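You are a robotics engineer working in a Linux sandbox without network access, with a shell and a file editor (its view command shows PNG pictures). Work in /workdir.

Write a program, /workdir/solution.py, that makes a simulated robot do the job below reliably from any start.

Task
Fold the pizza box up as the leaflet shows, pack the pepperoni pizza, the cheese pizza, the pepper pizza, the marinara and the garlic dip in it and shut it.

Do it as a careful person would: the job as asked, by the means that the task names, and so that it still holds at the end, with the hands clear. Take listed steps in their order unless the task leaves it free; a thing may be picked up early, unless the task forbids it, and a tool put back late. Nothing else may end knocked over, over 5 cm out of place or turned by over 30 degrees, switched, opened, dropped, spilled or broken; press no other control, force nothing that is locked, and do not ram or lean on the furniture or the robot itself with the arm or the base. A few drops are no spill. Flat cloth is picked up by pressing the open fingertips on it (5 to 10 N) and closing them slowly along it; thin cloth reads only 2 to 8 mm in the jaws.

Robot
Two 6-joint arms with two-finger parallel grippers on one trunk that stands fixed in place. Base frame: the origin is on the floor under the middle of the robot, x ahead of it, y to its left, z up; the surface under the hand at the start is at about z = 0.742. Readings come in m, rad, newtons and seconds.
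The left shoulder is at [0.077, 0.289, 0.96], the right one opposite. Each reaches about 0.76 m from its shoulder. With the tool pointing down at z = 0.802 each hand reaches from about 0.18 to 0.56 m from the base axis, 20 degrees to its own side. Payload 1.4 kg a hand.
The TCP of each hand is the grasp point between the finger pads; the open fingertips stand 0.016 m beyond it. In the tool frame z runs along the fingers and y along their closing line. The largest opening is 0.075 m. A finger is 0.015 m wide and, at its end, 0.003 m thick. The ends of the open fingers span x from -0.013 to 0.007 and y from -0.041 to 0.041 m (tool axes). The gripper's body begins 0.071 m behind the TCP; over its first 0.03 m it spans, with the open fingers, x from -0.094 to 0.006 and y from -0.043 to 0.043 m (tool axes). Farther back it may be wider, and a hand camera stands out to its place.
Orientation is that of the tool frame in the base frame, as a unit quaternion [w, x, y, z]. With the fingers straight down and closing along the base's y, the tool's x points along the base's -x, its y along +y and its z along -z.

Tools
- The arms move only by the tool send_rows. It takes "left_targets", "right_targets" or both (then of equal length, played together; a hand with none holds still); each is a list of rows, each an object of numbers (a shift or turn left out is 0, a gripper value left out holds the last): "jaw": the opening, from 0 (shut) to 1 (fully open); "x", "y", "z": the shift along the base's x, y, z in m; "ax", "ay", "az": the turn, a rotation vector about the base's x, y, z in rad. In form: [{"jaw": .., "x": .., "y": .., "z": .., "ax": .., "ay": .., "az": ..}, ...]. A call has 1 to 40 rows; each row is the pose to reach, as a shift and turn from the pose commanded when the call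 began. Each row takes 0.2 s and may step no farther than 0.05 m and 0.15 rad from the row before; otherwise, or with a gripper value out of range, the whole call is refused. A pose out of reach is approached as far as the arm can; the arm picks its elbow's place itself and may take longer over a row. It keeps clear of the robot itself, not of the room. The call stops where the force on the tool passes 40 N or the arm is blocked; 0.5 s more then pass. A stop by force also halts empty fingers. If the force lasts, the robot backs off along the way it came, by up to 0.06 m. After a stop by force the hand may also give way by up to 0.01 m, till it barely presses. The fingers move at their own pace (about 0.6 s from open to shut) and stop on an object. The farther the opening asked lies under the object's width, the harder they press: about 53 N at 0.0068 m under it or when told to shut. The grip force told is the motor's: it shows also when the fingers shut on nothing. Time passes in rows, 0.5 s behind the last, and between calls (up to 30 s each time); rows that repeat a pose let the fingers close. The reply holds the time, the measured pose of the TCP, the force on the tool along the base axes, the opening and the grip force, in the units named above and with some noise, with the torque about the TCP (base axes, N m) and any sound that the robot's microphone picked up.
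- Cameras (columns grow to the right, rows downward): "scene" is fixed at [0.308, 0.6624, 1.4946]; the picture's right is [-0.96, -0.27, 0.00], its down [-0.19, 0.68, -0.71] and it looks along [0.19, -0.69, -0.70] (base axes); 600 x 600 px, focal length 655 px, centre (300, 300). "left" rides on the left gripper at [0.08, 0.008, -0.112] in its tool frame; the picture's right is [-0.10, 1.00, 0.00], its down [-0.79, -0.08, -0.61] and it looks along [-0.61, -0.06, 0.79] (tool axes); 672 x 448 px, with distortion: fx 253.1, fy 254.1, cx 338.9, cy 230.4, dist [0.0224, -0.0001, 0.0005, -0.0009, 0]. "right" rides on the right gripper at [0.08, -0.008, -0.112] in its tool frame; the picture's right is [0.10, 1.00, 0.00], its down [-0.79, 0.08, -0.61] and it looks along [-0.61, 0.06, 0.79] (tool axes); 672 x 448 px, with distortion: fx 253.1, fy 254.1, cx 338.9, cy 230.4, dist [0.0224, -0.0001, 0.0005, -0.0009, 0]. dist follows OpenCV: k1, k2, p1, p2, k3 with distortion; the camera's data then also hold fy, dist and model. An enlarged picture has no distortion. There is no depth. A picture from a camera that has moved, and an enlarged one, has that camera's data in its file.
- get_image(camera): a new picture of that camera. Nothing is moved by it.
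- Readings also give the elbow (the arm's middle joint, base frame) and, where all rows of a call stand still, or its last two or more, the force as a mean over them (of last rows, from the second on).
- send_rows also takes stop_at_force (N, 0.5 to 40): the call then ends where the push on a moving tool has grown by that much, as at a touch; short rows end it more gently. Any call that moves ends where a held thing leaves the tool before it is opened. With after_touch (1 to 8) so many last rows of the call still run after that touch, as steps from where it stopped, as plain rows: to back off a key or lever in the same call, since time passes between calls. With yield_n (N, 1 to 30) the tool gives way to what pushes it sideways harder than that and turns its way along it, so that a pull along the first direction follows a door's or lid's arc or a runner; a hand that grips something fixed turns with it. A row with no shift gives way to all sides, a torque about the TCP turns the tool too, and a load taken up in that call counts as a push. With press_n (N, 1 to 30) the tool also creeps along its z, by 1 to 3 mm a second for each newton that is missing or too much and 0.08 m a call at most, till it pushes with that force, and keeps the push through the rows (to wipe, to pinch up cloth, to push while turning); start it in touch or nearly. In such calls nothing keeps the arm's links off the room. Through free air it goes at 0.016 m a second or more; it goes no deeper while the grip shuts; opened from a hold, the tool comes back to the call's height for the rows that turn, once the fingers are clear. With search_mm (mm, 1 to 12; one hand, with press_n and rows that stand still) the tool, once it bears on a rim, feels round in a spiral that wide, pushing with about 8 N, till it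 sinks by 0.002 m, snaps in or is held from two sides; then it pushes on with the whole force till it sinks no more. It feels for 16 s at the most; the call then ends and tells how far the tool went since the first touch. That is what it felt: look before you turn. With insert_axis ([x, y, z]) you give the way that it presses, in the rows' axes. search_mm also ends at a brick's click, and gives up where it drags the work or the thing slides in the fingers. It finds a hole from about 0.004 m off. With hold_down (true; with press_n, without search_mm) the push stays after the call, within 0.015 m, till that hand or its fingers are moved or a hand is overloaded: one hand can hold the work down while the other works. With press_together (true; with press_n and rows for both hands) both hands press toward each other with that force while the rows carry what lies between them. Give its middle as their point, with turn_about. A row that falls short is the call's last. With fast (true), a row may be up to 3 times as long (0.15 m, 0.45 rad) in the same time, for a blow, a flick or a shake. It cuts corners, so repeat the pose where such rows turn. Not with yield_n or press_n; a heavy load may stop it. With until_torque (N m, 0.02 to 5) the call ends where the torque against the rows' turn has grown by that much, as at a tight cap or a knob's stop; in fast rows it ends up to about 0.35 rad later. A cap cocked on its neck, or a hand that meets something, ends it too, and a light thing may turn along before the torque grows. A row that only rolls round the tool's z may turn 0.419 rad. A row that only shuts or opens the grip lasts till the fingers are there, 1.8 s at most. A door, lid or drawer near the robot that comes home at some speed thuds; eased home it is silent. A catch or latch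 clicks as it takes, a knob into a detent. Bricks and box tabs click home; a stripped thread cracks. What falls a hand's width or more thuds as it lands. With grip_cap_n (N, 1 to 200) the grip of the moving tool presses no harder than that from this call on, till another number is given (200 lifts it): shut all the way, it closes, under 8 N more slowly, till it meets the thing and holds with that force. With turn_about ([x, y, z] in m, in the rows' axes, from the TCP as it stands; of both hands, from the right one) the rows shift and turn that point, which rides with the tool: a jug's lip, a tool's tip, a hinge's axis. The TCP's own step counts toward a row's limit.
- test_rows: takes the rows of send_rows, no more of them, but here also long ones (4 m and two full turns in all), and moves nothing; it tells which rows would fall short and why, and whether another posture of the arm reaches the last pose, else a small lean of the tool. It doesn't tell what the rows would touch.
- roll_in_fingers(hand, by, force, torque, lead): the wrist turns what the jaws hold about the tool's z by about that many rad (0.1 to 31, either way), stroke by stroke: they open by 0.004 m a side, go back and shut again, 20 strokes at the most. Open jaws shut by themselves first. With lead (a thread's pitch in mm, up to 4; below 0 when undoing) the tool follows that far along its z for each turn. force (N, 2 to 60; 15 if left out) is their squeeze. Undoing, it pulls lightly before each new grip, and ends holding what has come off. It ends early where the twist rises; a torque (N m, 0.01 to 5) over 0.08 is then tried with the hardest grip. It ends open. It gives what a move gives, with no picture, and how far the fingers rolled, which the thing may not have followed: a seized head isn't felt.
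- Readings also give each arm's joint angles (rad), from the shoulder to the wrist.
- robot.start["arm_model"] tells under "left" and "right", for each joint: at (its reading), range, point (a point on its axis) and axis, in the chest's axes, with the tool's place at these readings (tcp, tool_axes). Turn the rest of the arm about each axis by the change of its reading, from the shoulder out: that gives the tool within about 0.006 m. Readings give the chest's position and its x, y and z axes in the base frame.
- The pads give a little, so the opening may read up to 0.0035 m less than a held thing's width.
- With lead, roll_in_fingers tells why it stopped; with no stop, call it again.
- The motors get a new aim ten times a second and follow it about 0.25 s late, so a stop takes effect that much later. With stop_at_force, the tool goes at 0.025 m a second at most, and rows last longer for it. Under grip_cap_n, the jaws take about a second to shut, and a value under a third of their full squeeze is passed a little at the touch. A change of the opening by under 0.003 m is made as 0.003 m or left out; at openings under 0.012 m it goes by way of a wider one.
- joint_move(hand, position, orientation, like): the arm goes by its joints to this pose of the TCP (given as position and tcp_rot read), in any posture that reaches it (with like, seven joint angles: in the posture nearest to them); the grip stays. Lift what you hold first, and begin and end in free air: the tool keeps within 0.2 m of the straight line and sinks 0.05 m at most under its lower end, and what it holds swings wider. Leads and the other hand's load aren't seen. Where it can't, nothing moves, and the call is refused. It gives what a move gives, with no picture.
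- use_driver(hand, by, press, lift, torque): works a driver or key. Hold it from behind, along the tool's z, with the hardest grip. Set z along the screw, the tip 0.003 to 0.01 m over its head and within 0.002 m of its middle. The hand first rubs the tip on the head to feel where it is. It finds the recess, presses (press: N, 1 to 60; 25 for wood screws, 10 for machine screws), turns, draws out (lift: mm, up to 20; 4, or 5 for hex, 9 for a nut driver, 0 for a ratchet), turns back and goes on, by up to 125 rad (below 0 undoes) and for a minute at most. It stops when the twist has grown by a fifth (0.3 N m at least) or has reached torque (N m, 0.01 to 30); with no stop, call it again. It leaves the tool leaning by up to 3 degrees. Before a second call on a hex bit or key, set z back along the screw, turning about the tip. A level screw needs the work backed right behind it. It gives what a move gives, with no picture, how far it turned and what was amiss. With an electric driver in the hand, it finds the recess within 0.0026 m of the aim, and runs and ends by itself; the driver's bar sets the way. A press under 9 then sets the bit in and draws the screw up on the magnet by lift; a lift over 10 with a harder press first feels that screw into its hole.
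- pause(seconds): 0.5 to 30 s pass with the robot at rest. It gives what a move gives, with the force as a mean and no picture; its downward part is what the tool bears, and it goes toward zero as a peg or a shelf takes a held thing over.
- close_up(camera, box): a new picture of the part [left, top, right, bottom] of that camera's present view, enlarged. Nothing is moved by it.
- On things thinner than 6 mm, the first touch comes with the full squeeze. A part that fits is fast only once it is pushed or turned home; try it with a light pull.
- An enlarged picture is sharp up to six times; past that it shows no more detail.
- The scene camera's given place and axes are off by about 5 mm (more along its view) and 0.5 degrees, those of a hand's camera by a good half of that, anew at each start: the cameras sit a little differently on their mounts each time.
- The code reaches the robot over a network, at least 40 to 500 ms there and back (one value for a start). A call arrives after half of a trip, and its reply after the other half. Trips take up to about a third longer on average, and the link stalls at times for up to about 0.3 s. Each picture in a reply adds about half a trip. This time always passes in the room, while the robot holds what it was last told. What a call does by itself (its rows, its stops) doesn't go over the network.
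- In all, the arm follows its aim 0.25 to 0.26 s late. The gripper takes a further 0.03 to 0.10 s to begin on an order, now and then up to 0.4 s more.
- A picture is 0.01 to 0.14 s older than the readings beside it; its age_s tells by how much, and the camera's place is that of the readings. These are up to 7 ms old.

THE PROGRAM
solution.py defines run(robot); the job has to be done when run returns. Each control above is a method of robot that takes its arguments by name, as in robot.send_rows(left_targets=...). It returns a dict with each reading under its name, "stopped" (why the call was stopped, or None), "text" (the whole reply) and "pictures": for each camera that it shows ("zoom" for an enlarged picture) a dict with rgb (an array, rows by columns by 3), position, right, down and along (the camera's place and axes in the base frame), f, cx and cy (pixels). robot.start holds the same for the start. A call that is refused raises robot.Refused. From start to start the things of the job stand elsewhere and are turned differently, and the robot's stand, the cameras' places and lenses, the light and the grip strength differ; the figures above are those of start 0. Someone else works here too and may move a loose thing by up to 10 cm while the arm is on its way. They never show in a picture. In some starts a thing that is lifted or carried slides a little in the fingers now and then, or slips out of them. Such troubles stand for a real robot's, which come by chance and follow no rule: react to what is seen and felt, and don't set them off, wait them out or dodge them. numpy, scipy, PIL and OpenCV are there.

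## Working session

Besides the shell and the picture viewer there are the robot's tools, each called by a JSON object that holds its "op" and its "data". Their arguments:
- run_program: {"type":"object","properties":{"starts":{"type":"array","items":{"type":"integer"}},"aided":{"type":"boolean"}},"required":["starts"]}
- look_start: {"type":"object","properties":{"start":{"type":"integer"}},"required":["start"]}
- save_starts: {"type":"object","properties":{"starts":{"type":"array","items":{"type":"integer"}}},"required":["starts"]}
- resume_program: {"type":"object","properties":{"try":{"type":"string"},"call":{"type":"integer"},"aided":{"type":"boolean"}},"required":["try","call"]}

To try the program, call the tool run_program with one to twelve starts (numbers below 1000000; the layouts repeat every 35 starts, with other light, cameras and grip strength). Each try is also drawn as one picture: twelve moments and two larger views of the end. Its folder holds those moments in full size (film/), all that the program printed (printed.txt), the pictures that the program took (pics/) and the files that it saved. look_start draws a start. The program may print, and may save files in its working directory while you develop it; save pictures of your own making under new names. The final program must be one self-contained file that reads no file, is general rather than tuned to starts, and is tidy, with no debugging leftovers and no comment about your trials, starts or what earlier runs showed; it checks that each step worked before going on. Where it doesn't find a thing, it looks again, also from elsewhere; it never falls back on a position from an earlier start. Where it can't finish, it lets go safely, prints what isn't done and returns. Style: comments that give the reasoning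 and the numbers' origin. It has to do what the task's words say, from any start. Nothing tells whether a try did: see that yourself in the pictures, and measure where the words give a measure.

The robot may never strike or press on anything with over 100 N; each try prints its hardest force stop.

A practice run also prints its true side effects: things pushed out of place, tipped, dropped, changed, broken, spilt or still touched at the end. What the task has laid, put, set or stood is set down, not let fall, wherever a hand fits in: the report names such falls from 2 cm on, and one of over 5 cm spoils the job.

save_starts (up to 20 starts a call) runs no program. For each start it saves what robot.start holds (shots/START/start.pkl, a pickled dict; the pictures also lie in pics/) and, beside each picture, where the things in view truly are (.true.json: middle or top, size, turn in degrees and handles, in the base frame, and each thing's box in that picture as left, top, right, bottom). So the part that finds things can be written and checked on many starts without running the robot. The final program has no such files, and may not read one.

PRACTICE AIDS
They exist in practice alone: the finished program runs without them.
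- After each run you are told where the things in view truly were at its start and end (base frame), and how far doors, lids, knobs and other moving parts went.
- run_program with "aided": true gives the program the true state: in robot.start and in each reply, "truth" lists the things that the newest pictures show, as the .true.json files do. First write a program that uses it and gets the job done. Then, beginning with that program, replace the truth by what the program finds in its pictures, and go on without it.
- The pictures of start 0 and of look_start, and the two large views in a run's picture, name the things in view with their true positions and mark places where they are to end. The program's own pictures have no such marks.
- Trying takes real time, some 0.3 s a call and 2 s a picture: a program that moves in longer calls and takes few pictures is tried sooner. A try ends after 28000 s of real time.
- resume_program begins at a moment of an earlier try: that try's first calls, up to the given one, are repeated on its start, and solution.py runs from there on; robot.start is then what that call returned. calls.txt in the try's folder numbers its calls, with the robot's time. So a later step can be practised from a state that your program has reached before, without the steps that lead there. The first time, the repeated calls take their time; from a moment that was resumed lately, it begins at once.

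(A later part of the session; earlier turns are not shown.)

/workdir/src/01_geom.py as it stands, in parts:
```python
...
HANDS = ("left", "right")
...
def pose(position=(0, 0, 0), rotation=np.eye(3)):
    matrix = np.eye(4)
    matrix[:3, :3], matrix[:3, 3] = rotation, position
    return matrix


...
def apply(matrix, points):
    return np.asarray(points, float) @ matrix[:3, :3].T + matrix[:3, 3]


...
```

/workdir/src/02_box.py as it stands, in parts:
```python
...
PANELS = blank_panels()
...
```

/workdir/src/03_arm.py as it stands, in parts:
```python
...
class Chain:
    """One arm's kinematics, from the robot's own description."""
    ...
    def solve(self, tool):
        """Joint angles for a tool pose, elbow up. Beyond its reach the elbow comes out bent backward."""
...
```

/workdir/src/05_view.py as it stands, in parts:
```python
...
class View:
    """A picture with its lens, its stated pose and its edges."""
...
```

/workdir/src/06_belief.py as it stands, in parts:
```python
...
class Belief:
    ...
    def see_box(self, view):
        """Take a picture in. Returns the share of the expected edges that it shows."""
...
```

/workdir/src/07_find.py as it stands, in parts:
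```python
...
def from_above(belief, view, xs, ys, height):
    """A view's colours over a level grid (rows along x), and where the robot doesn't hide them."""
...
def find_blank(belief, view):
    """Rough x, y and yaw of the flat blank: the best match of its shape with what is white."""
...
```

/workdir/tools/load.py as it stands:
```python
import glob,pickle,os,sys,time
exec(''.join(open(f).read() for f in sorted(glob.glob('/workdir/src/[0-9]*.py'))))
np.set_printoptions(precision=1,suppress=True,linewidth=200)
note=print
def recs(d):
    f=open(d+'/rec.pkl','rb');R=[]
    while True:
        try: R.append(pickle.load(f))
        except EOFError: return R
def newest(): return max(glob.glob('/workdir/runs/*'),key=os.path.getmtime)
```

{"op": "run_program", "data": {"starts": [10], "aided": true}}

```text
start 10: the program ran to its end; ended at 8 s after 16 calls; force stops 0; side effects: none; picture: runs/018_start10/film.png
truly, at the start (base frame, m): pizza box middle [0.381, -0.158, 0.737], turned -94.0 degrees; pepperoni pizza middle [0.582, 0.08, 0.753], turned -96.0 degrees; pizza box inside top [0.383, -0.158, 0.738], turned -94.0 degrees; cheese pizza middle [0.509, 0.088, 0.753], turned -94.0 degrees; pepper pizza middle [0.435, 0.096, 0.753], turned -97.0 degrees; marinara middle [0.368, 0.144, 0.754], turned -96.0 degrees; garlic dip middle [0.359, 0.065, 0.754], turned -96.0 degrees; orange t-shirt middle [0.399, 0.347, 0.762], its own corners (two of the hem, then the upper outer ends) [[0.416, 0.289, 0.741], [0.373, 0.32, 0.737], [0.434, 0.352, 0.736], [0.254, 0.362, 0.742]], the middle of its top edge [0.366, 0.391, 0.737], 20% lying open; pizza box left front ear middle [0.286, -0.036, 0.737], turned to -0.0 degrees (shut 90.0,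 open 0.0); pizza box wall top middle [0.252, -0.15, 0.737], turned to -0.0 degrees (shut 90.0, open 0.0); pizza box front wall middle [0.28, -0.152, 0.737], turned to -0.0 degrees (shut 90.0, open 0.0); pizza box inner wall middle [0.225, -0.148, 0.737], turned to 0.0 degrees (shut 90.0, open 0.0); wooden serving board middle [0.468, 0.093, 0.739], turned -96.0 degrees; pizza box left side middle [0.388, -0.042, 0.737], turned to 0.0 degrees (shut 90.0, open 0.0); pizza box right front ear middle [0.271, -0.268, 0.737], turned to -0.0 degrees (shut 90.0, open 0.0); yo-yo middle [0.592, 0.209, 0.751], turned -96.0 degrees
truly, at the end (base frame, m): pizza box middle [0.381, -0.158, 0.737], turned -94.0 degrees; pepperoni pizza middle [0.582, 0.08, 0.753], turned -96.0 degrees; pizza box inside top [0.383, -0.158, 0.738], turned -94.0 degrees; cheese pizza middle [0.509, 0.088, 0.753], turned -94.0 degrees; pepper pizza middle [0.435, 0.096, 0.753], turned -97.0 degrees; marinara middle [0.368, 0.144, 0.754], turned -96.0 degrees; garlic dip middle [0.359, 0.065, 0.754], turned -96.0 degrees; pizza box left side middle [0.388, -0.042, 0.737], turned to 0.0 degrees (shut 90.0, open 0.0); pizza box left back ear middle [0.489, -0.049, 0.737], turned to 0.0 degrees (shut 90.0, open 0.0); wooden serving board middle [0.468, 0.093, 0.739], turned -96.0 degrees; pizza box left front ear middle [0.286, -0.036, 0.737], turned to -0.0 degrees (shut 90.0, open 0.0); orange t-shirt middle [0.399, 0.347, 0.762], its own corners (two of the hem, then the upper outer ends) [[0.416, 0.289, 0.741], [0.373, 0.32, 0.737], [0.434, 0.352, 0.736], [0.254, 0.362, 0.742]], the middle of its top edge [0.366, 0.391, 0.737], 20% lying open; pizza box back wall middle [0.482, -0.165, 0.737],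 turned to -0.0 degrees (shut 90.0, open 0.0); pizza box left lid wing middle [0.588, -0.065, 0.737], turned to 0.0 degrees (shut 90.0, open 0.0); pizza box front wall middle [0.28, -0.152, 0.737], turned to -0.0 degrees (shut 90.0, open 0.0); pizza box wall top middle [0.252, -0.15, 0.737], turned to -0.0 degrees (shut 90.0, open 0.0)
truly, parts that move: pizza box left front ear turns from 90 (shut) to 0 (open) degrees: -0 at the start, -0 to -0 on the way, -0 at the end; pizza box wall top turns from 90 (shut) to 0 (open) degrees: -0 at the start, -0 to -0 on the way, -0 at the end; pizza box front wall turns from 90 (shut) to 0 (open) degrees: -0 at the start, -0 to -0 on the way, -0 at the end; pizza box inner wall turns from 90 (shut) to 0 (open) degrees: 0 at the start, 0 to 0 on the way, 0 at the end; pizza box left side turns from 90 (shut) to 0 (open) degrees: 0 at the start, 0 to 0 on the way, 0 at the end; pizza box right front ear turns from 90 (shut) to 0 (open) degrees: -0 at the start, -0 to -0 on the way, -0 at the end; pizza box right side turns from 90 (shut) to 0 (open) degrees: 0 at the start, 0 to 0 on the way, 0 at the end; pizza box left back ear turns from 90 (shut) to 0 (open) degrees: 0 at the start, 0 to 0 on the way, 0 at the end
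```

```bash
cd /workdir && ./last 1 1 'snap*'
```

```text
runs/018_start10
0 -0.10 0.76 right hand would fall short: row 15, 16, 17, 18, 19, 20, 21, 22, 23, 24, 25, 26, 27, 28, 29, 30 (row 15: the arm would meet the robot's body; short by 0.011 m and 0.0 rad; no clear postur
0 -0.10 0.80 right hand would fall short: row 15, 16, 17, 18, 19, 20, 21, 22, 23, 24, 25, 26, 27, 28, 29, 30 (row 15: the arm would meet the robot's body; short by 0.011 m and 0.0 rad; no clear postur
0 -0.10 0.85 right hand would fall short: row 15, 16, 17, 18, 19, 20, 21, 22, 23, 24, 25, 26, 27, 28, 29, 30 (row 15: the arm would meet the robot's body; short by 0.011 m and 0.0 rad; no clear postur
0 -0.10 0.90 every row is in reach
0 -0.20 0.76 right hand would fall short: row 13, 14, 15, 16, 17, 18, 19, 20, 21, 22, 23, 24, 25, 26, 27, 28, 29, 30 (row 13: the arm would meet the robot's body; short by 0.013 m and 0.0 rad; no clea
0 -0.03 0.76 right hand would fall short: row 15, 16, 17, 18, 19, 20, 21, 22, 23, 24, 25, 26, 27, 28, 29, 30 (row 15: the arm would meet the robot's body; short by 0.011 m and 0.0 rad; no clear postur
1.57 -0.10 0.76 right hand would fall short: row 9, 10, 11, 12, 13, 14, 15, 16, 17, 18, 19, 20, 21, 22, 23, 24, 25, 26, 27, 28, 29, 30 (row 9: the arm would meet the robot's body; short by 0.007 m and
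1.57 -0.10 0.80 right hand would fall short: row 9, 10, 11, 12, 13, 14, 15, 16, 17, 18, 19, 20, 21, 22, 23, 24, 25, 26, 27, 28, 29, 30 (row 9: the arm would meet the robot's body; short by 0.007 m and
1.57 -0.10 0.85 right hand would fall short: row 11, 12, 13, 14, 15, 16, 17, 18, 19, 20, 21, 22, 23, 24, 25, 26, 27, 28, 29, 30 (row 11: the arm would meet the robot's body; short by 0.009 m and 0.0 r
1.57 -0.10 0.90 right hand would fall short: row 27, 28, 29, 30 (row 27: the arm would meet the robot's body; short by 0.006 m and 0.0 rad; no clear posture reaches the last pose from here; it does wi
1.57 -0.20 0.76 right hand would fall short: row 9, 10, 11, 12, 13, 14, 15, 16, 17, 18, 19, 20, 21, 22, 23, 24, 25, 26, 27, 28, 29, 30 (row 9: the arm would meet the robot's body; short by 0.007 m and
1.57 -0.03 0.76 right hand would fall short: row 9, 10, 11, 12, 13, 14, 15, 16, 17, 18, 19, 20, 21, 22, 23, 24, 25, 26, 27, 28, 29, 30 (row 9: the arm would meet the robot's body; short by 0.007 m and
dict_keys(['stopped', 'text', 'right hand would fall short', 'truth', 'pictures'])
0
```

View /workdir/v/m.png

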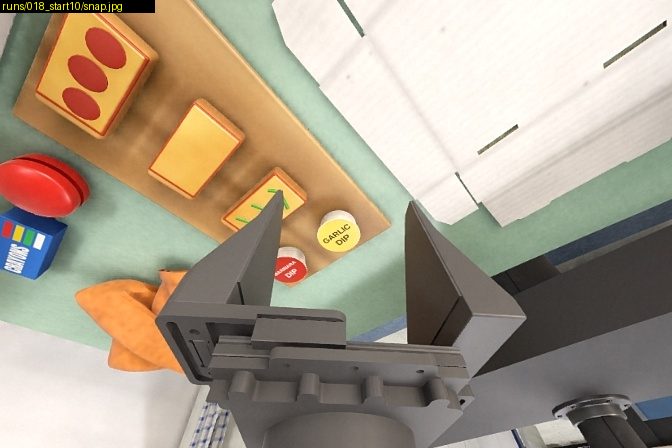

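```bash
cd /workdir
cat > /tmp/a.py <<'E'
exec(open('/workdir/tools/load.py').read())
import json
ims=[]
for k in range(20):
    s=pickle.load(open(f'/workdir/shots/{k}/start.pkl','rb'))
    b=Belief(s,{h:Chain(s,h) for h in HANDS});b.state[2]=742;v=View('scene',s['pictures']['scene'])
    b.state[[0,1,5]]=find_blank(b,v);b.see_box(v)
    xs,ys=np.arange(900,100,-3.),np.arange(380,-480,-3.)
    c,seen=from_above(b,v,xs,ys,b['box'][2])
    for h in HANDS:
        c2,s2=from_above(b,View(h,s['pictures'][h]),xs,ys,b['box'][2]);m=s2&~seen;c[m]=c2[m];seen|=m
    c[~seen]=0;im=np.ascontiguousarray(np.uint8(c)[...,::-1])
    B=b.box;d=max(0,385-B[0,3]);B=B@pose((d,0,0))
    for n,p in PANELS.items():
        q=apply(B,np.c_[np.array(p[3]),np.zeros(len(p[3]))]);cv2.polylines(im,[np.int32(np.c_[(380-q[:,1])/3,(900-q[:,0])/3])],True,(255,0,0))
    cv2.putText(im,str(k),(3,15),0,.5,(0,255,255));ims.append(im)
cv2.imwrite('v/m.png',np.vstack([np.hstack(ims[i:i+5]) for i in range(0,20,5)]))
E
python3 /tmp/a.py
```

```text
(no output)
```

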